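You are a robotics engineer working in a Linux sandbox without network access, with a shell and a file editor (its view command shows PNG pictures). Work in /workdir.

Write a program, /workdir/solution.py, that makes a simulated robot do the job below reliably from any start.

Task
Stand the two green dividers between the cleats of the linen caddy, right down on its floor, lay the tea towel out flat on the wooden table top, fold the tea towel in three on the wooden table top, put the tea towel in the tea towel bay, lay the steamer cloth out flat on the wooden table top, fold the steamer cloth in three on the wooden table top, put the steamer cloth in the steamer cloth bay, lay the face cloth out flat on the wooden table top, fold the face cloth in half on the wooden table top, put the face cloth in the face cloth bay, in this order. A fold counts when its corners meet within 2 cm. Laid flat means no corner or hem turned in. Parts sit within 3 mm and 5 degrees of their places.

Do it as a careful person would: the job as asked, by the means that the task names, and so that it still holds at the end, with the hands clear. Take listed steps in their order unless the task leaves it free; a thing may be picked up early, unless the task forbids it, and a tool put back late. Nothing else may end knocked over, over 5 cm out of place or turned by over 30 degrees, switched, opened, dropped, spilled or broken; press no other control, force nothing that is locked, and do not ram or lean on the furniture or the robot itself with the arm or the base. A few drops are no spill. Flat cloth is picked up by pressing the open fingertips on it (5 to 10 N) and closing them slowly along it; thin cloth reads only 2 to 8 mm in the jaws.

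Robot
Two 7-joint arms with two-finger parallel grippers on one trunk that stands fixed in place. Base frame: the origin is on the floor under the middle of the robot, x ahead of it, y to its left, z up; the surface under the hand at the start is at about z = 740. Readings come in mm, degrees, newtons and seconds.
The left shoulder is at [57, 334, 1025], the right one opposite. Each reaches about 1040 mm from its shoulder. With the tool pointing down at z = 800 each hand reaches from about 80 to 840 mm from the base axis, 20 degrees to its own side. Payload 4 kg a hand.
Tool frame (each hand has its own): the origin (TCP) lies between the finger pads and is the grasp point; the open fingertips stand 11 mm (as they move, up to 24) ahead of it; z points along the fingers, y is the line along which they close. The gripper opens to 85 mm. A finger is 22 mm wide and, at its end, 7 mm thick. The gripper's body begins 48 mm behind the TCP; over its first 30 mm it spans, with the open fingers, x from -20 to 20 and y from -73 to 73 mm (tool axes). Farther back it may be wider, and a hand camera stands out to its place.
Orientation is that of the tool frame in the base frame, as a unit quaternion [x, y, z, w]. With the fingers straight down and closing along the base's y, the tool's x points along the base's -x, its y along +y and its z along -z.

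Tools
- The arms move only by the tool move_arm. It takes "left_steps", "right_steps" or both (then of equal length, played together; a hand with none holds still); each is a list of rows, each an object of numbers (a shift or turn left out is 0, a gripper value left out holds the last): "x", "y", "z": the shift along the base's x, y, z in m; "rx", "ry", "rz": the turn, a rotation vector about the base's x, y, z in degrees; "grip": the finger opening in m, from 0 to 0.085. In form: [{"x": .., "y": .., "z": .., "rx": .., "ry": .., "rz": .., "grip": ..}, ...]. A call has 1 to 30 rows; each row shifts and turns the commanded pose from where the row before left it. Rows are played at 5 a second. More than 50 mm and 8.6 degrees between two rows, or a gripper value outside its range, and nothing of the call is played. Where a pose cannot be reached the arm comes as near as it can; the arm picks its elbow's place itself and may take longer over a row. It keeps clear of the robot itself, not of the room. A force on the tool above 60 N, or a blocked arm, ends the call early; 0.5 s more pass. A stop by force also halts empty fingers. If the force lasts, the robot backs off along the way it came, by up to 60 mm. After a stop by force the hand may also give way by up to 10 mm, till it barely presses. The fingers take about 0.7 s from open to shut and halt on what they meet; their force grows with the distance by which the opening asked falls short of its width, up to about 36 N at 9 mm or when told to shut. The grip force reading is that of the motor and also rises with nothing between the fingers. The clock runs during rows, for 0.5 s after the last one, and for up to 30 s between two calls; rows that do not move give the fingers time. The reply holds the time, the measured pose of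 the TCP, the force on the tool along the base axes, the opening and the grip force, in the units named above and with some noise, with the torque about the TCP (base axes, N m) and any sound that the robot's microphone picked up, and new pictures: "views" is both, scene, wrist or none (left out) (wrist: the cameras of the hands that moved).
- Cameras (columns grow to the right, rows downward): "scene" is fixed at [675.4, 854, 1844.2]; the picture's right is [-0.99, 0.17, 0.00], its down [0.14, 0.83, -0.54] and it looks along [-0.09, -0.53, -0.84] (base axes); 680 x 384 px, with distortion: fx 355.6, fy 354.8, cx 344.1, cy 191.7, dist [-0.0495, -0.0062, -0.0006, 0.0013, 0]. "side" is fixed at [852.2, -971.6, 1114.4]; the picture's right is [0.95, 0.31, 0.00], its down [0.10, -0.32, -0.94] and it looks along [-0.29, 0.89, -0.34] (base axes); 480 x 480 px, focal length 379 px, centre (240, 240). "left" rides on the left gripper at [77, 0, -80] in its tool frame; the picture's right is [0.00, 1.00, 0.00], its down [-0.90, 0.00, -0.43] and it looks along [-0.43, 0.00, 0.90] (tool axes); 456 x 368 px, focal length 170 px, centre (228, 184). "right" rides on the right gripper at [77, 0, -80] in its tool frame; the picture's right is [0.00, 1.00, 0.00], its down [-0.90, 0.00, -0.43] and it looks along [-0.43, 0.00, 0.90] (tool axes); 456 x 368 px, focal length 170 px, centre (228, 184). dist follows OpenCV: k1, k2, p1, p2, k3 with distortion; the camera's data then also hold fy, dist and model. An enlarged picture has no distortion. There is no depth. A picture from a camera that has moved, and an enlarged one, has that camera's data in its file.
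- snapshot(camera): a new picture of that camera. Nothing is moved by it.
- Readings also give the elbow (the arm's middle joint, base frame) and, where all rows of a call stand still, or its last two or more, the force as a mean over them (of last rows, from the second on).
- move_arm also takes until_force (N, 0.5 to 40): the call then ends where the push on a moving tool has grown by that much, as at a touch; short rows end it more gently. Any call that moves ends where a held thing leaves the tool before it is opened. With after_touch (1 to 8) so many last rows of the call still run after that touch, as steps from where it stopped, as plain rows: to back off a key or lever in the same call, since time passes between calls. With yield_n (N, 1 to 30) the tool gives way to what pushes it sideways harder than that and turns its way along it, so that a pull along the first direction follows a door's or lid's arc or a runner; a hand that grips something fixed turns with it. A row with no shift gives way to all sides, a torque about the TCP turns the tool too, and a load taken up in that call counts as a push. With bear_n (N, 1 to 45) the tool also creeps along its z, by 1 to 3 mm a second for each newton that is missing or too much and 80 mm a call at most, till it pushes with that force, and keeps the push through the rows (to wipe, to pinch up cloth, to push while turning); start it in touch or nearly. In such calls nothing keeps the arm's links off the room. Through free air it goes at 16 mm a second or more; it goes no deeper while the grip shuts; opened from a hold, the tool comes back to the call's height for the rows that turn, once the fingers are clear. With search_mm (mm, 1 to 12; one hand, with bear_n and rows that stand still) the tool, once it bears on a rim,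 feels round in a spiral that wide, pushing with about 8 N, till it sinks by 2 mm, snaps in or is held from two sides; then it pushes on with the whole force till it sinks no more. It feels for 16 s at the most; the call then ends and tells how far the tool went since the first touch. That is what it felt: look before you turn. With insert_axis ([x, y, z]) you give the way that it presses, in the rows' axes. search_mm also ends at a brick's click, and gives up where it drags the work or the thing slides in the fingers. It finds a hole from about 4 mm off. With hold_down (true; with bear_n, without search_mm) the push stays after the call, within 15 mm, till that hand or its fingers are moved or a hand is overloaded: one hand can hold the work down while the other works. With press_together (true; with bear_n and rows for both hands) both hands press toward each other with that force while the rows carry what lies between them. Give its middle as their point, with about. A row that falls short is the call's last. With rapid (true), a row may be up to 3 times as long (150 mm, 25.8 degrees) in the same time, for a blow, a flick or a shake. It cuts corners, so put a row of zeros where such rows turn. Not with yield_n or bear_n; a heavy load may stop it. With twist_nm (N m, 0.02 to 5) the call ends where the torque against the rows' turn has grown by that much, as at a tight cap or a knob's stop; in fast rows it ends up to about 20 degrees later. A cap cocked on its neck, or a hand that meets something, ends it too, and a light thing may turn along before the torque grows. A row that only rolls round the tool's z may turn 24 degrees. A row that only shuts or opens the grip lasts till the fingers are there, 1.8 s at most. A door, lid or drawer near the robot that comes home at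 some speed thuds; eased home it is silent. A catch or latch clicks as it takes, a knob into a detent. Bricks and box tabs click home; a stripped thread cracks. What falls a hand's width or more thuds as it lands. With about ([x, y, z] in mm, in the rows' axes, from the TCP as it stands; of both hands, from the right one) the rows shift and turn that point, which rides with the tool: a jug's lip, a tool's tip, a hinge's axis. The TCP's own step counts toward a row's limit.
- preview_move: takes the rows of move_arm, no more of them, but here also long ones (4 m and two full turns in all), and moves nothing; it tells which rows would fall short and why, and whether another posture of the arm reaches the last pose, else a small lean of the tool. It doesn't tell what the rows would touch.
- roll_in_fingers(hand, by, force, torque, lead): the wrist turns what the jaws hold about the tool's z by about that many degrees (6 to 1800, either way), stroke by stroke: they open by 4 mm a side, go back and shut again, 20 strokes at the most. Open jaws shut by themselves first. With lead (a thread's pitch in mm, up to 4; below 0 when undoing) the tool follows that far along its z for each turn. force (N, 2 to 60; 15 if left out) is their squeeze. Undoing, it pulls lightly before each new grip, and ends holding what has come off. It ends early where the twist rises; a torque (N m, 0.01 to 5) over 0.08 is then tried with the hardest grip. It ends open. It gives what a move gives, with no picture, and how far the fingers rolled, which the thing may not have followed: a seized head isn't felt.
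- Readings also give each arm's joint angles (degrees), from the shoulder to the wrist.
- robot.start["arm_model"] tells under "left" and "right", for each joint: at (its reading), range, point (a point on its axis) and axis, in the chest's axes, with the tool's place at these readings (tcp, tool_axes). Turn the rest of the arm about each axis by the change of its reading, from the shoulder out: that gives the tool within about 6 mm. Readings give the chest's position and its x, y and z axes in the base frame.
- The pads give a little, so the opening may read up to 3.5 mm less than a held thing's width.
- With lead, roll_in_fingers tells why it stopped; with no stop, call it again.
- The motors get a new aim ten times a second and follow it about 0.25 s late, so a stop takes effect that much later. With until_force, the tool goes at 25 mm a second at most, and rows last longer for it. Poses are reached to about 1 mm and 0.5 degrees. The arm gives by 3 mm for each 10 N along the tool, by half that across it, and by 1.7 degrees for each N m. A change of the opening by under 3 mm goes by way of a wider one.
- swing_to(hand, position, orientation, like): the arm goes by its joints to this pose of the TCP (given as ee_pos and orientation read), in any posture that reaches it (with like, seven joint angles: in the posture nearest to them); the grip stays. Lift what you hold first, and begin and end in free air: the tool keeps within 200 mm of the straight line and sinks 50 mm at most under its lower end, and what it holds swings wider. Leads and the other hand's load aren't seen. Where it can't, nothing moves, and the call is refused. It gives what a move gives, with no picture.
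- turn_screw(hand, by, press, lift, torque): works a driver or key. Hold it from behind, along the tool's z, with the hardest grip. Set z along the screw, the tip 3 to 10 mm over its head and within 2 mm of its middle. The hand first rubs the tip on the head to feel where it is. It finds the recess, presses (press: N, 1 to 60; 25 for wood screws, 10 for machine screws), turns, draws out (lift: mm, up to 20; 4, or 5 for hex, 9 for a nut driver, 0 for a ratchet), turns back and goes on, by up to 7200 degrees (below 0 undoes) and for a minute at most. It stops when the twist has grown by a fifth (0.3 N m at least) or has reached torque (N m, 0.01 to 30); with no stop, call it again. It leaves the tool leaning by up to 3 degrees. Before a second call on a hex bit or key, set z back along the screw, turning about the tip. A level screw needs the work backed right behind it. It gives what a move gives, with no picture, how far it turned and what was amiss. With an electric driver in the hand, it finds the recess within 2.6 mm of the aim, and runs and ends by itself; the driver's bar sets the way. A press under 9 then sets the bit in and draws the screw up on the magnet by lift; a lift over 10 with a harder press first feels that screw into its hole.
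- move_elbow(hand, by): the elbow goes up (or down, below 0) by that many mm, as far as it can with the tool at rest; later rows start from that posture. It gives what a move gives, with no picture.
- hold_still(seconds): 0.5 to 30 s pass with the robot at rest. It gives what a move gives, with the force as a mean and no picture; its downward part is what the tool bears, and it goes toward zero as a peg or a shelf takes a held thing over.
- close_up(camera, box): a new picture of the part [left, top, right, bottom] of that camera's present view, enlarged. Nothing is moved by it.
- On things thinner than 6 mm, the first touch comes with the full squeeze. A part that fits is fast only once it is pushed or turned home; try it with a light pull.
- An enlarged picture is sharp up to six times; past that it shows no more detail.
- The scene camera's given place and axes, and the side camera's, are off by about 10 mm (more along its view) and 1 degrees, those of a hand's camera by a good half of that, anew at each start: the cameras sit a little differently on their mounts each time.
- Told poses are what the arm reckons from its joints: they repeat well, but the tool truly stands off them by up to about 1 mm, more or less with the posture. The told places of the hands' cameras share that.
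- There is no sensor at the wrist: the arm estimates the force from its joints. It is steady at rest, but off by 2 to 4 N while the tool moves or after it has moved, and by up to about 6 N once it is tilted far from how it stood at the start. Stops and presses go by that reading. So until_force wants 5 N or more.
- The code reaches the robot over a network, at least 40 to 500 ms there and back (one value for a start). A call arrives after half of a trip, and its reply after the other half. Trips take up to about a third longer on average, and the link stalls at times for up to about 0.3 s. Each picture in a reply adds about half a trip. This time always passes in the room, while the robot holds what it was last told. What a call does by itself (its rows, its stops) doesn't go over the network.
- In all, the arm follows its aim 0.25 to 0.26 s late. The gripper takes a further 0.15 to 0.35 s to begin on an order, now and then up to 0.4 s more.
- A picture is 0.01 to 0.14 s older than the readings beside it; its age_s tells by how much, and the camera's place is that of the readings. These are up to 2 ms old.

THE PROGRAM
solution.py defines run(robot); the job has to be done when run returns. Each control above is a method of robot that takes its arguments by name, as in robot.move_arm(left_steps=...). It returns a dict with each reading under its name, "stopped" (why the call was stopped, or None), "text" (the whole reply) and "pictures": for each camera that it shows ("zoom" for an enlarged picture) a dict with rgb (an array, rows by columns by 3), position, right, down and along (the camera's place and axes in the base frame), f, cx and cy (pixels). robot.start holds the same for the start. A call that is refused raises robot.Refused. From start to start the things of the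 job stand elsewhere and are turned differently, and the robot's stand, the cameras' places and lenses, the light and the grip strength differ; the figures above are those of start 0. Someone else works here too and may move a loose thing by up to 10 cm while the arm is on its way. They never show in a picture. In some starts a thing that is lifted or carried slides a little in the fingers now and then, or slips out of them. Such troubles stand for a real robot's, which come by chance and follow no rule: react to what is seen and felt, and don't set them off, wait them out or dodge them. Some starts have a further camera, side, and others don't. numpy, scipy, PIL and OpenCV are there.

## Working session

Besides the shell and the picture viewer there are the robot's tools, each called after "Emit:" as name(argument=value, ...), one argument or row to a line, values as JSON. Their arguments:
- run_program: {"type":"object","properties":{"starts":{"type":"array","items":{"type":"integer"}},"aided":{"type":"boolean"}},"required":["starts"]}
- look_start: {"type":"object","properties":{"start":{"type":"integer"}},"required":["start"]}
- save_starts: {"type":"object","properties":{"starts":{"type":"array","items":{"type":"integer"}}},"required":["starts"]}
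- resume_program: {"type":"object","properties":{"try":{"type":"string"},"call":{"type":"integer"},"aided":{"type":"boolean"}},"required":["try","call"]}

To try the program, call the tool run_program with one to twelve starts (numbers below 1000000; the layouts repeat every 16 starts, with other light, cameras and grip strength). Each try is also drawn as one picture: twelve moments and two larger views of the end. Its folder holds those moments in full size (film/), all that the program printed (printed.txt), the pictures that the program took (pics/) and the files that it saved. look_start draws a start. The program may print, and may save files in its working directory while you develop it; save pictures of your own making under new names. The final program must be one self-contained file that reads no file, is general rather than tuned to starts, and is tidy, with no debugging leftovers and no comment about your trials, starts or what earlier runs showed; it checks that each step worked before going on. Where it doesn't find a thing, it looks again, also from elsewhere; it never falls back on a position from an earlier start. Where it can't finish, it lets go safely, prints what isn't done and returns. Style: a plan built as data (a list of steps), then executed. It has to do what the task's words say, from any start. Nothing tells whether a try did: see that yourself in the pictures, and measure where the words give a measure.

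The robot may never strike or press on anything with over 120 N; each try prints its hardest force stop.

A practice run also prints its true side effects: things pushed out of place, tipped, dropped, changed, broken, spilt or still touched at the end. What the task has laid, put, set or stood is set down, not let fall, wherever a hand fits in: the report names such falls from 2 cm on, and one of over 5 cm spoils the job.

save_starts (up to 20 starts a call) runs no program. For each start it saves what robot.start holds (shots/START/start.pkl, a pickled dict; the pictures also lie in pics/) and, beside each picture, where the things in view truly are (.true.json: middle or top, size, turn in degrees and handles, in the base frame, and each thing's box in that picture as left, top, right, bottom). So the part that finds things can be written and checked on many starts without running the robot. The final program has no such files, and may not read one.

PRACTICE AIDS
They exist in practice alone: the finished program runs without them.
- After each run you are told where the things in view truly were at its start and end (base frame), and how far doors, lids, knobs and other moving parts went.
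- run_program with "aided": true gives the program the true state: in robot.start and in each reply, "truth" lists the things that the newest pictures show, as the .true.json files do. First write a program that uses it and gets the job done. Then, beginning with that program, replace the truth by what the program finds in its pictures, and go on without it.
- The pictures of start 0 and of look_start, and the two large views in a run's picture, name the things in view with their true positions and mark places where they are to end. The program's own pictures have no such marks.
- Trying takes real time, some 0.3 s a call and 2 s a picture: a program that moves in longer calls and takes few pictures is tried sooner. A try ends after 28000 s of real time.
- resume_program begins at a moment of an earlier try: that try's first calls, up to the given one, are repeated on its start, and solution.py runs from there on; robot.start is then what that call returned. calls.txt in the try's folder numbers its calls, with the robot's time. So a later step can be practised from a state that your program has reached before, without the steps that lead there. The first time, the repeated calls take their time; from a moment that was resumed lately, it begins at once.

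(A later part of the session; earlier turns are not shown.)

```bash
                grips.append((grip.cost, k, grip, way))
    if not grips:
        raise Undone("the %s lies out of reach for folding" % cloth.name)
    _, _, grip, way = min(grips)
    grip.take(cloth, shape, 8)
    grip.carry(grip.route, 120)
    grip.let_go(14 * way)
    bench.crease, bench.place = way, grip.route[-1].xy - way * cloth.length / cloth.layers / 2


def is_folded(shape, cloth):
    width = cloth.length / cloth.layers
    errors = shape.size_errors(cloth.width, width)
    return -25 < errors.min() and errors.max() < 20 and shape.area < (cloth.width + 12) * (width + 18)


def stow(bench, cloth):
    """Pinch all layers at the creased edge, carry the cloth hanging and lay it into its bay."""
    bench.caddy = bench.search_caddy(SEATED_DIVIDERS)
    shape = find_cloth(bench, cloth, bench.place)
    if not is_folded(shape, cloth):
        raise Undone("the %s is not neatly folded" % cloth.name)
    k = np.argmax((shape.frame + np.roll(shape.frame, -1, 0)) @ bench.crease)
    a, b = np.roll(shape.frame, -k, 0)[:2]
    along, width = unit(b - a), cloth.length / cloth.layers
    holds = [Hold(corner + side * 25 * along + 32 * across(along), across(along)) for corner, side in ((a, 1), (b, -1))]
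    middle, routes = (holds[0].xy + holds[1].xy) / 2, []
    for side in (-1, 1):
        way = side * bearing(bench.caddy.angle)
        turn = wrap(heading(-way) - heading(across(along)))
        down = descent(bench.caddy.point((cloth.bay, 0)) + way * (width / 2 - 20), way, width - 22, turn, floor=CADDY_FLOOR, drag=-8)
        high = CADDY_FLOOR + DIVIDER_HEIGHT + width + 15
        up = [Station(middle + across(along) * width * share, z, turn * turning) for share, z, turning in ((0.15, 0.5 * width, 0), (0.35, high, 0), (0.35, high, 0.5))]
        routes.append((0.3 * abs(turn), up + [down[0]._replace(z=high)] + down))
    grip = choose_grip(bench, shape, holds, Bite(40.0, 4.0, 0), routes)
    if grip is None:
        raise Undone("the folded %s lies out of reach" % cloth.name)
    grip.take(cloth, shape, 22)
    grip.carry(grip.route[:4], 150)
    grip.carry(grip.route[4:], 80)
    grip.let_go(3 * unit(grip.route[-1].xy - grip.route[-2].xy))
E
cat > dev/r1.py <<'E'
import traceback
DATA = []
_find = find_cloth
def truth_line(robot, name):
    t = robot.truth[name][0]; c = np.array(t['own_corners'])
    return '%s open %.2f top %d sides %s' % (c.astype(int).tolist(), t['lies_open'], t['top_z'], [round(length(c[k] - c[k - 1])) for k in range(4)])
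def find_cloth(bench, cloth, place=None):
    s = _find(bench, cloth, place); bench.place = s.centre
    DATA.append(dict(name=cloth.name, pic=s.plan.view.picture, mount=bench.mount['left'], truth=bench.robot.truth.get(cloth.name, [None])[0], low=s.plan.low, high=s.plan.low + np.array(s.mask.shape) * 0.8, z=bench.z,
                     table=(bench.low, bench.high), caddy=tuple(bench.caddy), lay=bench.last_lay.get(cloth) and tuple(bench.last_lay[cloth]), n=bench.robot.n, acts=[]))
    pickle.dump(DATA, open('looks.pkl', 'wb'))
    print('LOOK', len(DATA) - 1, cloth.name, 'area %.2f' % (s.area / cloth.length / cloth.width), 'sides', np.round(s.sides), 'fault', round(turned_in(s)[0][0]), truth_line(bench.robot, cloth.name) if cloth.name in bench.robot.truth else '')
    return s
_stroke = Grip.stroke
def stroke(self, openings, height, force):
    print('STROKE', [(h, np.round(f.hold.xy).tolist(), round(f.yaw), round(math.degrees(math.acos(min(1, -f.shut.rot.apply(UP)[2]))))) for h, f in self.fingers.items()], 'turn', round(self.route[-1].turn), 'end', np.round(self.route[-1].xy), 'cost', round(self.cost))
    _stroke(self, openings, height, force)
    if DATA: DATA[-1]['acts'].append(([(h, f.hold.xy, f.inward) for h, f in self.fingers.items()], openings[0], [self.arms.opening(h) for h in self.fingers])); pickle.dump(DATA, open('looks.pkl', 'wb'))
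    print('OPEN', [self.arms.opening(h) for h in self.fingers])
Grip.stroke = stroke
_stretch = Grip.stretch
def stretch(self, station, most):
    a = self.span(); s = _stretch(self, station, most); print('SPAN', round(a), round(s)); return s
Grip.stretch = stretch
def attempt(tag, n, f, *a):
    for _ in range(n):
        try: f(*a); print('DONE', tag); return True
        except Undone as e: print('UNDONE', tag, e); return False
        except Trouble as e: print('TROUBLE', tag, e)
    return False
def main(robot, K):
    global CORNER_DEPTH, CORNER_TILT, EASE
    CORNER_DEPTH, CORNER_TILT, EASE = (30., 24.)[K % 2], (2.5, 4.)[K // 2 % 2], (4., 18.)[K // 4 % 2]
    b = Bench(robot); b.tries = itertools.repeat(0); b.survey(); out = []
    for slot in SLOTS: out.append(attempt(slot, 3, seat_divider, b, slot))
    for cloth in [CLOTHS[K % 3]]:
        if cloth is not TEA_TOWEL: make_room(b, TEA_TOWEL) if cloth is STEAMER_CLOTH else None
        for f in (lay_flat, fold, stow):
            out.append(attempt(f.__name__, 4, f, b, cloth))
            if not out[-1]: break
        b.travel({'left': b.rest('left'), 'right': b.camera_over('right', b.caddy.point((cloth.bay, 0)), 300)})
        b.view('right'); print('END', truth_line(robot, cloth.name))
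    say(out, len(DATA))
def run(robot):
    K = int(os.getcwd().split('start')[-1]) % 12
    try: main(Spy(robot), K)
    except Exception as e:
        print(traceback.format_exc()); say('FAIL', repr(e)[:200])
E
./mk.sh r1
```

```text
1369 solution.py
```

```bash
cd /workdir; ls dev; wc -l dev/p*_*.py; cat mk.sh; cat dev/p0_head.py dev/p1_arms.py
```

```text
base.py
dbg.py
e1.py
e2.py
e3.py
e4.py
e5.py
e6.py
e7.py
e8.py
lib.py
mock.py
mont.py
old_p5_cloth.py
p0_head.py
p1_arms.py
p2_view.py
p3_bench.py
p4_dividers.py
p5_shape.py
p6_grip.py
p7_cloth.py
r1.py
rs.py
x5.py
x7.py
   58 dev/p0_head.py
  179 dev/p1_arms.py
  178 dev/p2_view.py
  182 dev/p3_bench.py
  120 dev/p4_dividers.py
  131 dev/p5_shape.py
  162 dev/p6_grip.py
  263 dev/p7_cloth.py
 1273 total
#!/bin/sh
cd /workdir; rm -rf /tmp/var; mkdir /tmp/var; F=""; for f in "$@"; do F="$F dev/$f.py"; done; cat dev/p[0-9]_*.py dev/dbg.py $F > solution.py; python3 -m py_compile solution.py && wc -l solution.py
"""Fit the dividers into the linen caddy, then flatten, fold and stow three cloths."""
import itertools
import math
from collections import namedtuple
from functools import cached_property

import cv2
import numpy as np
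from scipy.ndimage import gaussian_filter1d, minimum_filter1d
from scipy.optimize import least_squares
from scipy.spatial.transform import Rotation

HANDS = ("left", "right")
UP = np.array([0.0, 0.0, 1.0])


class Trouble(Exception):
    """A step did not work out as planned."""


class Undone(Trouble):
    """A cloth is no longer flat or folded, so its steps start over."""


def unit(v):
    v = np.asarray(v, float)
    return v / max(np.linalg.norm(v), 1e-9)


def length(v):
    return float(np.linalg.norm(v))


def across(v):
    """The plane vector v turned a quarter to the left."""
    return np.array([-v[1], v[0]])


def at(xy, z):
    return np.array([xy[0], xy[1], z], float)


def heading(v):
    return math.degrees(math.atan2(v[1], v[0]))


def bearing(degrees):
    return np.array([math.cos(math.radians(degrees)), math.sin(math.radians(degrees))])


def turned(v, degrees):
    cos, sin = bearing(degrees)
    return cos * v + sin * across(v)


def wrap(degrees, period=360.0):
    return (degrees + period / 2) % period - period / 2


# ---------------------------------------------------------------- arms

Pose = namedtuple("Pose", "pos rot grip", defaults=(None, None, None))

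WRIST_TO_TCP = 309.5
UPPER_ARM, FOREARM = 421.0, 314.5
TIP = 24.0
HAND_BALLS = np.array([(0, 20, -2, 20), (0, -20, -2, 20), (0, 34, -55, 32), (0, -34, -55, 32), (0, 0, -120, 50), (82, 0, -85, 30),
                       (60, 0, -185, 36), (-55, 0, -125, 30), (0, 0, -200, 50), (0, 0, -310, 60)], float)


def tool(yaw=0.0, pitch=0.0, roll=0.0):
    """Fingers down, camera on the side that yaw points to; pitch swings the fingertips to that side, roll to the left."""
    return Rotation.from_euler("ZYX", [yaw, -pitch, 180.0 + roll], degrees=True)


def yaw_of(pose):
    return heading(pose.rot.apply([0, -1, 0])) - 90


def tips_of(pose):
    return pose.pos + TIP * pose.rot.apply(UP)


def raised(pose, height, grip=None):
    return Pose(pose.pos + height * UP, pose.rot, grip)


def pivoted(pose, point, axis, degrees):
    """The pose turned about an axis through a point."""
    turn = Rotation.from_rotvec(degrees * np.asarray(axis), degrees=True)
    return Pose(point + turn.apply(pose.pos - point), turn * pose.rot, pose.grip)


def shifted(pose, shift):
    return pose._replace(pos=pose.pos + shift)


def between(start, end, share):
    turn = (end.rot * start.rot.inv()).as_rotvec()
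    return Pose(start.pos + share * (end.pos - start.pos), Rotation.from_rotvec(share * turn) * start.rot)


def balls(pose):
    """Centres of the balls that enclose a hand."""
    return pose.pos + pose.rot.apply(HAND_BALLS[:, :3])


def hand_gap(one, other):
    radii = HAND_BALLS[:, 3]
    return float((np.linalg.norm(balls(one)[:, None] - balls(other), axis=-1) - radii[:, None] - radii).min())


def path_gap(one, other):
    """The least room between two hands that run through these poses in step."""
    return min(hand_gap(between(*a, share), between(*b, share))
               for a, b in zip(itertools.pairwise(one), itertools.pairwise(other)) for share in (0.25, 0.5, 0.75, 1.0))


class Arms:
    """Moves both arms through absolute poses and knows what they can reach."""

    def __init__(self, robot):
        self.robot = robot
        self.state = dict(robot.start)
        self.model = robot.start["arm_model"]
        self.chest = np.array(robot.start["chest position"], float)
        self.shoulder = {h: self.chest + self.model[h]["point"][1] for h in HANDS}
        self.aim = {h: self.measured(h) for h in HANDS}

    def measured(self, hand):
        return Pose(np.array(self.state[hand + "_ee_pos"], float), Rotation.from_quat(self.state[hand + "_orientation"]))

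    def opening(self, hand):
        return self.state[hand + "_opening"]

    def force(self, hand):
        return np.array(self.state[hand + "_force"], float)

    def azimuth(self, hand, place):
        return heading(place[:2] - self.shoulder[hand][:2])

    def slack(self, hand, pose):
        """Room left before the pose is out of reach with the elbow up, in mm or degrees; below 0 if it is."""
        fingers, camera_side = pose.rot.apply(UP), pose.rot.apply([1, 0, 0])
        span = pose.pos - WRIST_TO_TCP * fingers - self.shoulder[hand]
        reach = length(span)
        if reach > 715:
            return 715 - reach
        along = (UPPER_ARM ** 2 - FOREARM ** 2 + reach ** 2) / (2 * reach)
        sideways = unit(np.cross(UP, span))
        elbow = along * unit(span) + math.sqrt(max(UPPER_ARM ** 2 - along ** 2, 0)) * np.cross(unit(span), sideways)
        wrist_bend = math.degrees(math.acos(np.clip(unit(span - elbow) @ fingers, -1, 1)))
        twist = math.degrees(math.atan2(camera_side @ sideways, camera_side @ np.cross(fingers, sideways)))
        return min(715 - reach, reach - 265, 108 - wrist_bend, 155 - abs(twist))

    def forward(self, hand, joints):
        """Tool pose and Jacobian for joint angles in degrees."""
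        model = self.model[hand]
        rot, shift, axes, points = np.eye(3), np.zeros(3), [], []
        for axis, point, turn in zip(np.array(model["axis"]), np.array(model["point"]), np.radians(joints - model["at"])):
            axes.append(rot @ axis)
            points.append(rot @ point + shift)
            step = Rotation.from_rotvec(unit(axis) * turn).as_matrix()
            rot, shift = rot @ step, shift + rot @ (point - step @ point)
        tcp = rot @ model["tcp"] + shift
        jacobian = np.vstack([np.cross(axes, tcp - points).T / 300, np.transpose(axes)])
        return Pose(tcp + self.chest, Rotation.from_matrix(rot @ np.transpose(model["tool_axes"]))), jacobian

    def posture(self, hand, pose):
        """Joint angles that reach the pose with the elbow straight up."""
        joints = np.array([-heading(pose.pos - self.shoulder[hand]), 25, 0, 85, 0, 60, 0], float)
        if self.model[hand]["axis"][0][2] > 0:
            joints[0] *= -1
        free = [0, 1, 3, 4, 5, 6]
        for _ in range(60):
            now, jacobian = self.forward(hand, joints)
            error = np.r_[(pose.pos - now.pos) / 300, (pose.rot * now.rot.inv()).as_rotvec()]
            if length(error) < 1e-3:
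                break
            j = jacobian[:, free]
            joints[free] += np.clip(np.degrees(j.T @ np.linalg.solve(j @ j.T + 0.003 * np.eye(6), error)), -15, 15)
        return wrap(joints)

    def swing(self, hand, pose):
        """Go to the pose by the joints, ending with the elbow up."""
        self.state.update(self.robot.swing_to(hand=hand, position=pose.pos.tolist(), orientation=pose.rot.as_quat().tolist(),
                                              like=self.posture(hand, pose).tolist()))
        self.aim[hand] = self.measured(hand)

    def rows(self, paths, speed, rapid):
        """Rows that take the hands through their waypoints in step; leaves aim at the ends."""
        shift_limit, turn_limit = (149.0, 25.0) if rapid else (49.5, 8.4)
        rows = {h: [] for h in paths}
        for leg in itertools.zip_longest(*paths.values(), fillvalue=Pose()):
            changes = {}
            for hand, goal in zip(paths, leg):
                start = self.aim[hand]
                end = Pose(start.pos if goal.pos is None else goal.pos, start.rot if goal.rot is None else goal.rot)
                changes[hand] = (end.pos - start.pos, (end.rot * start.rot.inv()).as_rotvec(degrees=True), goal.grip)
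                self.aim[hand] = end
            count = max(1, *(math.ceil(max(length(shift) / min(speed / 5, shift_limit), length(turn) / turn_limit) - 1e-6)
                             for shift, turn, _ in changes.values()))
            for hand, (shift, turn, grip) in changes.items():
                row = dict(zip(("x", "y", "z", "rx", "ry", "rz"), (np.r_[shift / 1000, turn] / count).tolist()))
                if grip is not None:
                    row["grip"] = grip / 1000
                rows[hand] += [row] * count
        return rows

    def move(self, paths, speed=250.0, **options):
        """Follow a pose or a list of poses with each hand named; tells whether they all arrived."""
        paths = {h: [p] if isinstance(p, Pose) else list(p) for h, p in paths.items()}
        rapid = speed > 250
        if rapid:
            options["rapid"] = True
        rows = self.rows(paths, speed, rapid)
        for first in range(0, max(map(len, rows.values())), 30):
            reply = self.robot.move_arm(**{h + "_steps": r[first:first + 30] for h, r in rows.items()}, **options)
            self.state.update(reply)
            if reply["stopped"] or "out of reach" in reply["text"]:
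                break
        astray = any(length(self.measured(hand).pos - self.aim[hand].pos) > 20 for hand in paths) and "bear_n" not in options
        self.aim.update({hand: self.measured(hand) for hand in paths})
        return not (reply["stopped"] or "out of reach" in reply["text"] or astray)

    def go(self, paths, speed=250.0):
        """A move that has to arrive."""
        if not self.move(paths, speed):
            raise Trouble("the arm did not get there: %s" % (self.state["stopped"] or "out of reach"))


    def settle(self, hand, pose):
        """Close in on a pose as exactly as the arm allows."""
        for _ in range(3):
            self.go({hand: [pose, Pose()]}, 100)
            if length(self.aim[hand].pos - pose.pos) < 0.7:
                break
```

```bash
cd /workdir; cat dev/p2_view.py dev/p3_bench.py
```

```text
# ---------------------------------------------------------------- pictures

HAND_OUTLINE = [(0.0, 0.66), (0.42, 0.66), (0.28, 0.42), (0.26, 0.12), (0.56, 0.12), (0.92, 0.42), (1.6, 0.62), (1.6, 1.3), (0.0, 1.3)]

WOOD, PINE, GREEN, BLUE, PINK, GREY = range(6)
COLOURS = np.array([(0.29, -0.24, 0.0), (0.13, -0.42, 0.10), (-0.33, -0.30, -0.08),
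                    (-0.28, 0.25, 0.0), (0.38, 0.09, 0.08), (0.01, -0.01, 0.14)], np.float32)


def disc(radius):
    return cv2.getStructuringElement(cv2.MORPH_ELLIPSE, (2 * round(radius) + 1,) * 2)


def morph(mask, operation, radius):
    return cv2.morphologyEx(mask.astype(np.uint8), operation, disc(radius)) > 0


def blobs(mask):
    """The connected parts of a mask, largest first."""
    _, labels, stats, _ = cv2.connectedComponentsWithStats(mask.astype(np.uint8))
    return (labels == 1 + k for k in np.argsort(-stats[1:, cv2.CC_STAT_AREA]))


def nearest(values, centres):
    return np.argmin([((values - centre) ** 2).sum(-1) for centre in centres], 0)


class Box(namedtuple("Box", "centre angle size")):
    """A rectangle on the table; its first size runs along the heading angle."""

    def point(self, local):
        along = bearing(self.angle)
        return self.centre + np.asarray(local, float) @ [along, across(along)]

    def local(self, xy):
        along = bearing(self.angle)
        return (xy - self.centre) @ np.transpose([along, across(along)])

    def holds(self, xy, margin=0.0):
        return np.all(np.abs(self.local(xy)) < np.array(self.size) / 2 + margin, axis=-1)

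    def corners(self, margin=0.0):
        return self.point(np.array([(-1, -1), (1, -1), (1, 1), (-1, 1)]) * (np.array(self.size) / 2 + margin))


class View:
    """One picture with the geometry of its hand camera; mount is the correction of the camera's told place."""

    def __init__(self, picture, mount, opening=85.0):
        self.picture, self.opening = picture, opening
        told = Rotation.from_matrix(np.transpose([picture[k] for k in ("right", "down", "along")]))
        self.axes = (told * Rotation.from_rotvec(mount[3:], degrees=True)).as_matrix()
        self.eye = picture["position"] + told.apply(mount[:3])
        self.focal = picture["f"]
        self.centre = np.array([picture["cx"], picture["cy"]]) - 0.5

    def pixels(self, points):
        local = (np.asarray(points, float) - self.eye) @ self.axes
        return local[..., :2] / np.maximum(local[..., 2:], 1.0) * self.focal + self.centre

    def on_level(self, pixels, z):
        slopes = (np.asarray(pixels, float) - self.centre) / self.focal
        rays = np.concatenate([slopes, np.ones_like(slopes[..., :1])], -1) @ self.axes.T
        return (self.eye + rays * (z - self.eye[2]) / rays[..., 2:])[..., :2]

    def clear_part(self):
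        """The pixels that the hand's own fingers do not cover."""
        clear = np.ones(self.picture["rgb"].shape[:2], np.uint8)
        outline = np.array(HAND_OUTLINE if self.opening > 80 else [(0.0, 0.08), (0.56, 0.08), *HAND_OUTLINE[5:]])
        for side in (1, -1):
            cv2.fillPoly(clear, [np.int32(outline * (side, 1) * self.focal + self.centre)], 0)
        return cv2.erode(clear, disc(1), borderValue=0)


class Plan:
    """A view redrawn as a map of one level: rows run along x, columns along y."""

    def __init__(self, view, low, high, z, cell=1.0):
        self.view, self.low, self.z, self.cell = view, np.array(low, float), z, cell
        xs, ys = (np.arange(a, b, cell) for a, b in zip(low, high))
        grid = np.stack(np.broadcast_arrays(xs[:, None], ys[None, :], z), -1)
        where = view.pixels(grid).astype(np.float32)
        self.rgb = cv2.remap(view.picture["rgb"], where, None, cv2.INTER_CUBIC)
        self.seen = cv2.remap(view.clear_part(), where, None, cv2.INTER_NEAREST) > 0

    def xy(self, cells):
        """Base-frame places of (column, row) cells."""
        return self.low + np.asarray(cells, float)[..., ::-1] * self.cell

    def cells(self, xy):
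        return ((np.asarray(xy, float) - self.low) / self.cell)[..., ::-1]

    def places(self, mask):
        return self.xy(np.argwhere(mask)[:, ::-1])

    def inside(self, polygon):
        return cv2.fillPoly(np.zeros(self.seen.shape, np.uint8), [np.int32(np.round(self.cells(polygon)))], 1) > 0

    def sample(self, image, xy):
        return cv2.remap(image.astype(np.float32), self.cells(xy).astype(np.float32), None, cv2.INTER_LINEAR)

    @cached_property
    def classes(self):
        """The nearest of COLOURS for each cell, -1 where unseen; the colours adapt to the light of this picture."""
        logs = np.log(cv2.GaussianBlur(self.rgb.astype(np.float32), (0, 0), 0.8) + 4)
        colour = np.stack([logs[..., 0] - logs[..., 1], logs[..., 2] - logs[..., 1], 0.25 * (logs.mean(-1) - 4.6)], -1)
        sample, centres = colour[self.seen][::17], COLOURS.copy()
        for _ in range(3):
            labels = nearest(sample, centres)
            for k in range(len(centres)):
                if (labels == k).sum() * self.cell ** 2 > 300:
                    centres[k] = COLOURS[k] + np.clip(np.median(sample[labels == k], 0) - COLOURS[k], -0.09, 0.09)
        return np.where(self.seen, nearest(colour, centres), -1)

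    def fit(self, image, box, patches, reaches):
        """Shift and turn a box until its patches (middle, size) frame bright parts of the image; also tells the share that fits."""
        points, normals = [], []
        for (middle, size), axis, side in itertools.product(patches, (0, 1), (-1, 1)):
            normal = side * np.eye(2)[axis]
            for share in np.linspace(-0.35, 0.35, 9):
                points.append(middle + (normal / 2 + share * np.eye(2)[1 - axis]) * size)
                normals.append(normal)
        points, normals = np.array(points), np.array(normals)
        terms = np.c_[normals, np.radians(points[:, 0] * normals[:, 1] - points[:, 1] * normals[:, 0]), np.abs(normals)]
        for reach in reaches:
            steps = np.arange(-reach, reach + 0.1, 0.5)
            profiles = self.sample(cv2.GaussianBlur(image.astype(np.float32), (0, 0), 1.0), box.point(points[:, None] + steps[:, None] * normals[:, None]))
            fall = -np.gradient(profiles, axis=1)
            weights = np.maximum(fall - 0.6 * fall.max(1, keepdims=True), 0) + 1e-9
            offsets = weights @ steps / weights.sum(1)
            result = least_squares(lambda change: terms @ change - offsets, np.zeros(5), loss="soft_l1", f_scale=0.5)
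            box = box._replace(centre=box.point(result.x[:2]), angle=box.angle + result.x[2])
        return box, float(np.mean(np.abs(result.fun) < 1.2) * (np.abs(result.x[3:]).max() < 4.5))

    def grain(self):
        grey = np.log(self.rgb.astype(np.float32).sum(-1) + 30)
        return cv2.GaussianBlur(grey, (0, 0), 1.0) - cv2.GaussianBlur(grey, (0, 0), 5.0)


def grain_matches(one, other, surface, search):
    """Places in two plans of equal extent at which the same patch of wood grain shows."""
    half = 20
    grains = [p.grain() for p in (one, other)]
    bare = [cv2.erode(np.uint8(morph(np.isin(p.classes, surface), cv2.MORPH_CLOSE, 2)), np.ones((2 * half + 15,) * 2), borderValue=0) for p in (one, other)]
    room = half + search
    pairs = []
    for r, c in itertools.product(*(range(room, n - room, half) for n in one.seen.shape)):
        if bare[0][r, c] and bare[1][r, c]:
            fit = cv2.matchTemplate(grains[1][r - room:r + room, c - room:c + room], grains[0][r - half:r + half, c - half:c + half], cv2.TM_CCOEFF_NORMED)
            _, best, _, (u, v) = cv2.minMaxLoc(fit)
            if best > 0.5 and 0 < u < 2 * search and 0 < v < 2 * search:
                peak = [(a - b) / (2 * (a + b - 2 * best) - 1e-9) for a, b in (fit[v, [u - 1, u + 1]], fit[[v - 1, v + 1], u])]
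                pairs.append([(c, r), (c + u - search + peak[0], r + v - search + peak[1])])
    return one.xy(np.reshape(pairs, (-1, 2, 2)) - 0.5)


def camera_mount(pictures, low, high, z, surface):
    """The correction of a hand camera's place that makes the table look the same in all these pictures."""
    mount = np.zeros(6)
    for search in (22, 4):
        plans = [Plan(View(p, mount), low, high, z, 1.3) for p in pictures]
        links = []
        for pair in itertools.combinations(range(len(plans)), 2):
            places = grain_matches(plans[pair[0]], plans[pair[1]], surface, search)
            links.append([(k, plans[k].view.pixels(np.insert(places[:, side], 2, z, 1))) for side, k in enumerate(pair)])

        def misfit(trial):
            views = [View(p, trial) for p in pictures]
            gaps = [views[i].on_level(a, z) - views[j].on_level(b, z) for (i, a), (j, b) in links]
            return np.r_[np.concatenate(gaps).ravel(), trial / (6, 6, 6, 0.7, 0.7, 0.7)]

        for scale in (5.0, 1.0):
            mount = least_squares(misfit, mount, loss="cauchy", f_scale=scale, x_scale=(6, 6, 6, 1, 1, 1)).x
    if (np.abs(misfit(mount)) < 1).sum() < 120:
        raise Trouble("too little of the table shows to true the hand camera on it")
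    return mount


# ---------------------------------------------------------------- the table and the caddy

CADDY_SIZE, CADDY_FLOOR, CADDY_RIM, CLEAT_HEIGHT = (481.0, 316.0), 6.0, 45.0, 20.0
DIVIDER_TOP, DIVIDER_HEIGHT = np.array([298.0, 12.0]), 43.0
SLOTS = {"far": 68.5, "near": -61.5}
Marks = namedtuple("Marks", "colour height patches")
LABELS = Marks(GREY, CADDY_FLOOR, [(np.array([along, 0.0]), np.array([32.0, 150.0])) for along in (-149.3, 3.6, 153.1)])
SEATED_DIVIDERS = Marks(GREEN, CADDY_FLOOR + DIVIDER_HEIGHT, [(np.array([along, 0.0]), DIVIDER_TOP[::-1]) for along in SLOTS.values()])
ROOM = ((130.0, -620.0), (1100.0, 1020.0))
COUNTER_CORNER = (40.0, 265.0)
CAMERA = (77.0, 0.0, -80.0)


def find_table(plans):
    """The near right and far left corners of the wooden top in plans of equal extent."""
    wood = np.sum([p.classes == WOOD for p in plans], 0) > 0.5 * np.sum([p.seen for p in plans], 0)
    top = next(blobs(morph(wood, cv2.MORPH_OPEN, 4)), None)
    if top is None or top.sum() * plans[0].cell ** 2 < 1e5:
        raise Trouble("no wooden table top in view")
    rows, columns = (np.flatnonzero(top.sum(axis) * plans[0].cell > 70) for axis in (1, 0))
    return plans[0].xy((columns[0], rows[0])), plans[0].xy((columns[-1], rows[-1]))


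def find_caddy(view, z, marks):
    """The caddy, placed by the white labels on its floor or by the dividers in it; None if they do not show."""
    plan = Plan(view, *ROOM, z + marks.height, 3.0)
    marked = np.float32(plan.classes == marks.colour)
    ground = np.float32(plan.classes == PINE if marks is LABELS else plan.seen & (plan.classes != marks.colour))
    best = (0.0, None)
    for angle in range(-18, 19, 2):
        inner, border = np.zeros((2, 151, 151), np.float32)
        for middle, size in marks.patches:
            patch = Box(turned(middle, angle), angle, size)
            for stencil, margin in ((inner, 0), (border, 15)):
                cv2.fillPoly(stencil, [np.int32(patch.corners(margin)[:, ::-1] / plan.cell + 75.5)], 1)
        border -= inner
        score = cv2.filter2D(marked, -1, inner / inner.sum()) * cv2.filter2D(ground, -1, border / border.sum())
        _, peak, _, cell = cv2.minMaxLoc(score)
        if peak > best[0]:
            best = (peak, Box(plan.xy(cell), angle, CADDY_SIZE))
    if best[0] < (0.25 if marks is LABELS else 0.45):
        return None
    plan = Plan(view, best[1].centre - 240, best[1].centre + 240, z + marks.height, 0.8)
    if marks is LABELS:
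        caddy, share = plan.fit(plan.rgb[..., 2], best[1], marks.patches, (7, 4, 3))
        return caddy if share > 0.55 else None
    return plan.fit(plan.classes == GREEN, best[1], marks.patches, (14, 12))[0]


class Bench:
    """Knows the table and the caddy, and takes the hands and their cameras about over them."""

    def __init__(self, robot):
        self.robot = robot
        self.arms = Arms(robot)
        self.mount = {hand: np.zeros(6) for hand in HANDS}
        self.z = 740.0
        self.low, self.high = np.array(ROOM)
        self.caddy = None
        self.last_lay = {}

    def stance(self, hand, tips, yaw, grip=None, level=False):
        """The most upright pose with the fingertips here, or None; level keeps both tips equally high."""
        axis = at(across(bearing(yaw if level else self.arms.azimuth(hand, tips))), 0)
        for lean in sorted(range(-32, 33 if tips[2] < self.z + 60 else 57, 4), key=abs):
            rot = Rotation.from_rotvec(-lean * axis, degrees=True) * tool(yaw)
            pose = Pose(tips + 11 * abs(math.sin(math.radians(lean))) * UP - TIP * rot.apply(UP), rot, grip)
            if self.arms.slack(hand, pose) > 0 and self.clear(pose):
                return pose
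        return None

    def clear(self, pose):
        """Whether the hand's body stays off the table and off the counter at the table's near left corner."""
        (x, y, z), radius = balls(pose)[2:].T, HAND_BALLS[2:, 3]
        at_counter = (x - radius < self.low[0] + COUNTER_CORNER[0]) & (y + radius > self.high[1] - COUNTER_CORNER[1])
        return not np.any(at_counter & (z - radius < self.z + 260) | (z - radius < self.z + 15))

    def on_table(self, xy, margin):
        """Whether a place is on the table and this far from the caddy."""
        return bool(np.all((self.low + 4 < xy) & (xy < self.high - 4))) and not self.caddy.holds(xy, margin)

    def approach(self, hand, goal, height):
        """Waypoints from where the hand is, not lower than this height on the way, to the goal."""
        start = self.arms.aim[hand]
        height = min(height, max(start.pos[2], goal.pos[2]) + length((goal.pos - start.pos)[:2]) / 2)
        first = raised(start, max(height - start.pos[2], 0))
        last = raised(goal, max(height - goal.pos[2], 0), goal.grip)
        twists = [wrap(yaw_of(p) - self.arms.azimuth(hand, p.pos)) for p in (start, goal)]
        middle = between(first, last, 0.5)
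        if abs(twists[0] - twists[1]) > 140 or self.arms.slack(hand, middle) < 0:
            tips = tips_of(middle)
            middle = self.stance(hand, tips, self.arms.azimuth(hand, tips) + np.mean(twists)) or middle
        return [start, first, middle._replace(grip=goal.grip), last, goal]

    def travel(self, goals, height=120.0):
        """Take hands through free air to these poses, together or in turn so that they keep apart."""
        routes = {hand: self.approach(hand, goal, self.z + height) for hand, goal in goals.items()}
        for order in ([list(goals)], [[h] for h in goals], [[h] for h in reversed(goals)]):
            now, gaps = dict(self.arms.aim), []
            for group in order:
                gaps.append(path_gap(*(routes[h] if h in group else [now[h]] * 5 for h in HANDS)))
                now.update({h: goals[h] for h in group})
            if min(gaps) > min(0.0, hand_gap(*self.arms.aim.values())):
                for group in order:
                    self.arms.go({hand: routes[hand][1:] for hand in group})
                return
        if all(length(self.arms.aim[h].pos - self.rest(h).pos) < 10 for h in HANDS):
            raise Trouble("the hands would meet")
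        self.arms.go({hand: self.approach(hand, self.rest(hand), self.z + height)[1:] for hand in HANDS})
        self.travel(goals, height)

    def rest(self, hand):
        """A pose in which the hand is out of the other's way."""
        side = self.caddy.centre[1] + (-20 if hand == "right" else 680)
        return Pose(np.array([self.caddy.centre[0] - 40, side, self.z + 230]), tool(0, 10))

    def camera_over(self, hand, xy, height, yaw=0.0, pitch=5.0):
        """A pose with the hand's camera this high over a place, or as near to it as the arm reaches."""
        outward = bearing(self.arms.azimuth(hand, xy))
        for nudge, lean in itertools.product((0, -40, 40, -80, 80, -140, 140, -220), (0, 7, -7, 14, 21, 28)):
            rot = Rotation.from_rotvec(-lean * at(across(outward), 0), degrees=True) * tool(yaw, pitch)
            pose = Pose(at(xy + nudge * outward, self.z + height) - rot.apply(CAMERA), rot, 85.0)
            if self.arms.slack(hand, pose) > 0 and self.clear(pose):
                return pose
        raise Trouble("no place to look from")

    def view(self, hand, around=None):
        """A new picture of the hand's camera, enlarged to these points if any are given."""
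        if around is None:
            return View(self.robot.snapshot(camera=hand)["pictures"][hand], self.mount[hand], self.arms.opening(hand))
        pose = self.arms.measured(hand)
        slopes = (around - pose.pos - pose.rot.apply(CAMERA)) @ pose.rot.apply([(0, 1, 0), (-0.9, 0, -0.43), (-0.43, 0, 0.9)]).T
        pixels = slopes[:, :2] / slopes[:, 2:] * 170 + (228, 184)
        half = min(max(np.ptp(pixels, axis=0) / (456, 368)) / 2 + 0.02, 0.5) * np.array([456, 368])
        middle = np.clip((pixels.min(0) + pixels.max(0)) / 2, half, (456, 368) - half)
        box = [round(v) for v in (*(middle - half), *(middle + half))]
        return View(self.robot.close_up(camera=hand, box=box)["pictures"]["zoom"], self.mount[hand])

    def survey(self):
        """Find the table and the caddy, and true each hand camera on pictures from several sides."""
        starts = {"left": (520, 400), "right": (520, -250)}
        for hand in HANDS:
            self.arms.swing(hand, Pose(at(starts[hand], self.z + 390), tool(0, 18)))
        views = {hand: [self.view(hand)] for hand in HANDS}
        self.low, self.high = find_table([Plan(views[h][0], *ROOM, self.z, 4.0) for h in HANDS])
        self.caddy = find_caddy(views["right"][0], self.z, LABELS) or self.search_caddy(LABELS)
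        centres = {"left": self.caddy.centre + (20, 640), "right": self.caddy.centre}
        for offset, height, yaw, pitch in (((20, 60), 330, 75, 15), ((-90, 0), 300, 0, 25), ((70, -60), 310, -75, 15)):
            self.travel({hand: self.camera_over(hand, centres[hand] + offset, height, yaw, pitch) for hand in HANDS})
            for hand in HANDS:
                views[hand].append(self.view(hand))
        self.feel_table(Plan(views["left"][2], self.low, self.high, self.z, 4.0))
        floor = self.caddy.corners(20)
        areas = {"left": ((self.low[0], floor[:, 1].max()), self.high, self.z, (WOOD,)),
                 "right": (floor.min(0), floor.max(0), self.z + CADDY_FLOOR, (PINE, GREY))}
        for hand in HANDS:
            self.mount[hand] = camera_mount([v.picture for v in views[hand]], *areas[hand])
        self.low, self.high = find_table([Plan(View(v.picture, self.mount[h]), *ROOM, self.z, 4.0) for h in HANDS for v in views[h]])

    def feel_table(self, plan):
        """Touch a bare spot of the table to learn its height."""
        room = cv2.distanceTransform(np.pad(np.uint8(plan.classes == WOOD), 1), cv2.DIST_L2, 3)[1:-1, 1:-1] * plan.cell
        spots = plan.places(room > min(70, 0.8 * room.max()))
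        spot = spots[np.argmin(np.linalg.norm(spots - self.arms.aim["left"].pos[:2], axis=1))]
        above = self.stance("left", at(spot, self.z + 22), yaw_of(self.arms.aim["left"]), 0.0)
        self.travel({"left": above})
        if self.arms.move({"left": raised(above, -50)}, 25, until_force=7):
            raise Trouble("the table is not where it seemed")
        self.z = tips_of(self.arms.measured("left"))[2]
        self.arms.go({"left": raised(above, 150)})

    def search_caddy(self, marks):
        """Look for the caddy with the right hand, from more than one place if need be."""
        first = self.caddy.centre if self.caddy else np.array([560.0, -200.0])
        for offset, height, yaw in (((0, 0), 340, 90), ((0, 0), 450, 0), ((0, 120), 480, 0), ((0, -120), 480, 0)):
            self.travel({"right": self.camera_over("right", first + offset, height, yaw, 8)})
            caddy = find_caddy(self.view("right"), self.z, marks)
            if caddy:
                return caddy
        raise Trouble("the caddy is not to be found")
```

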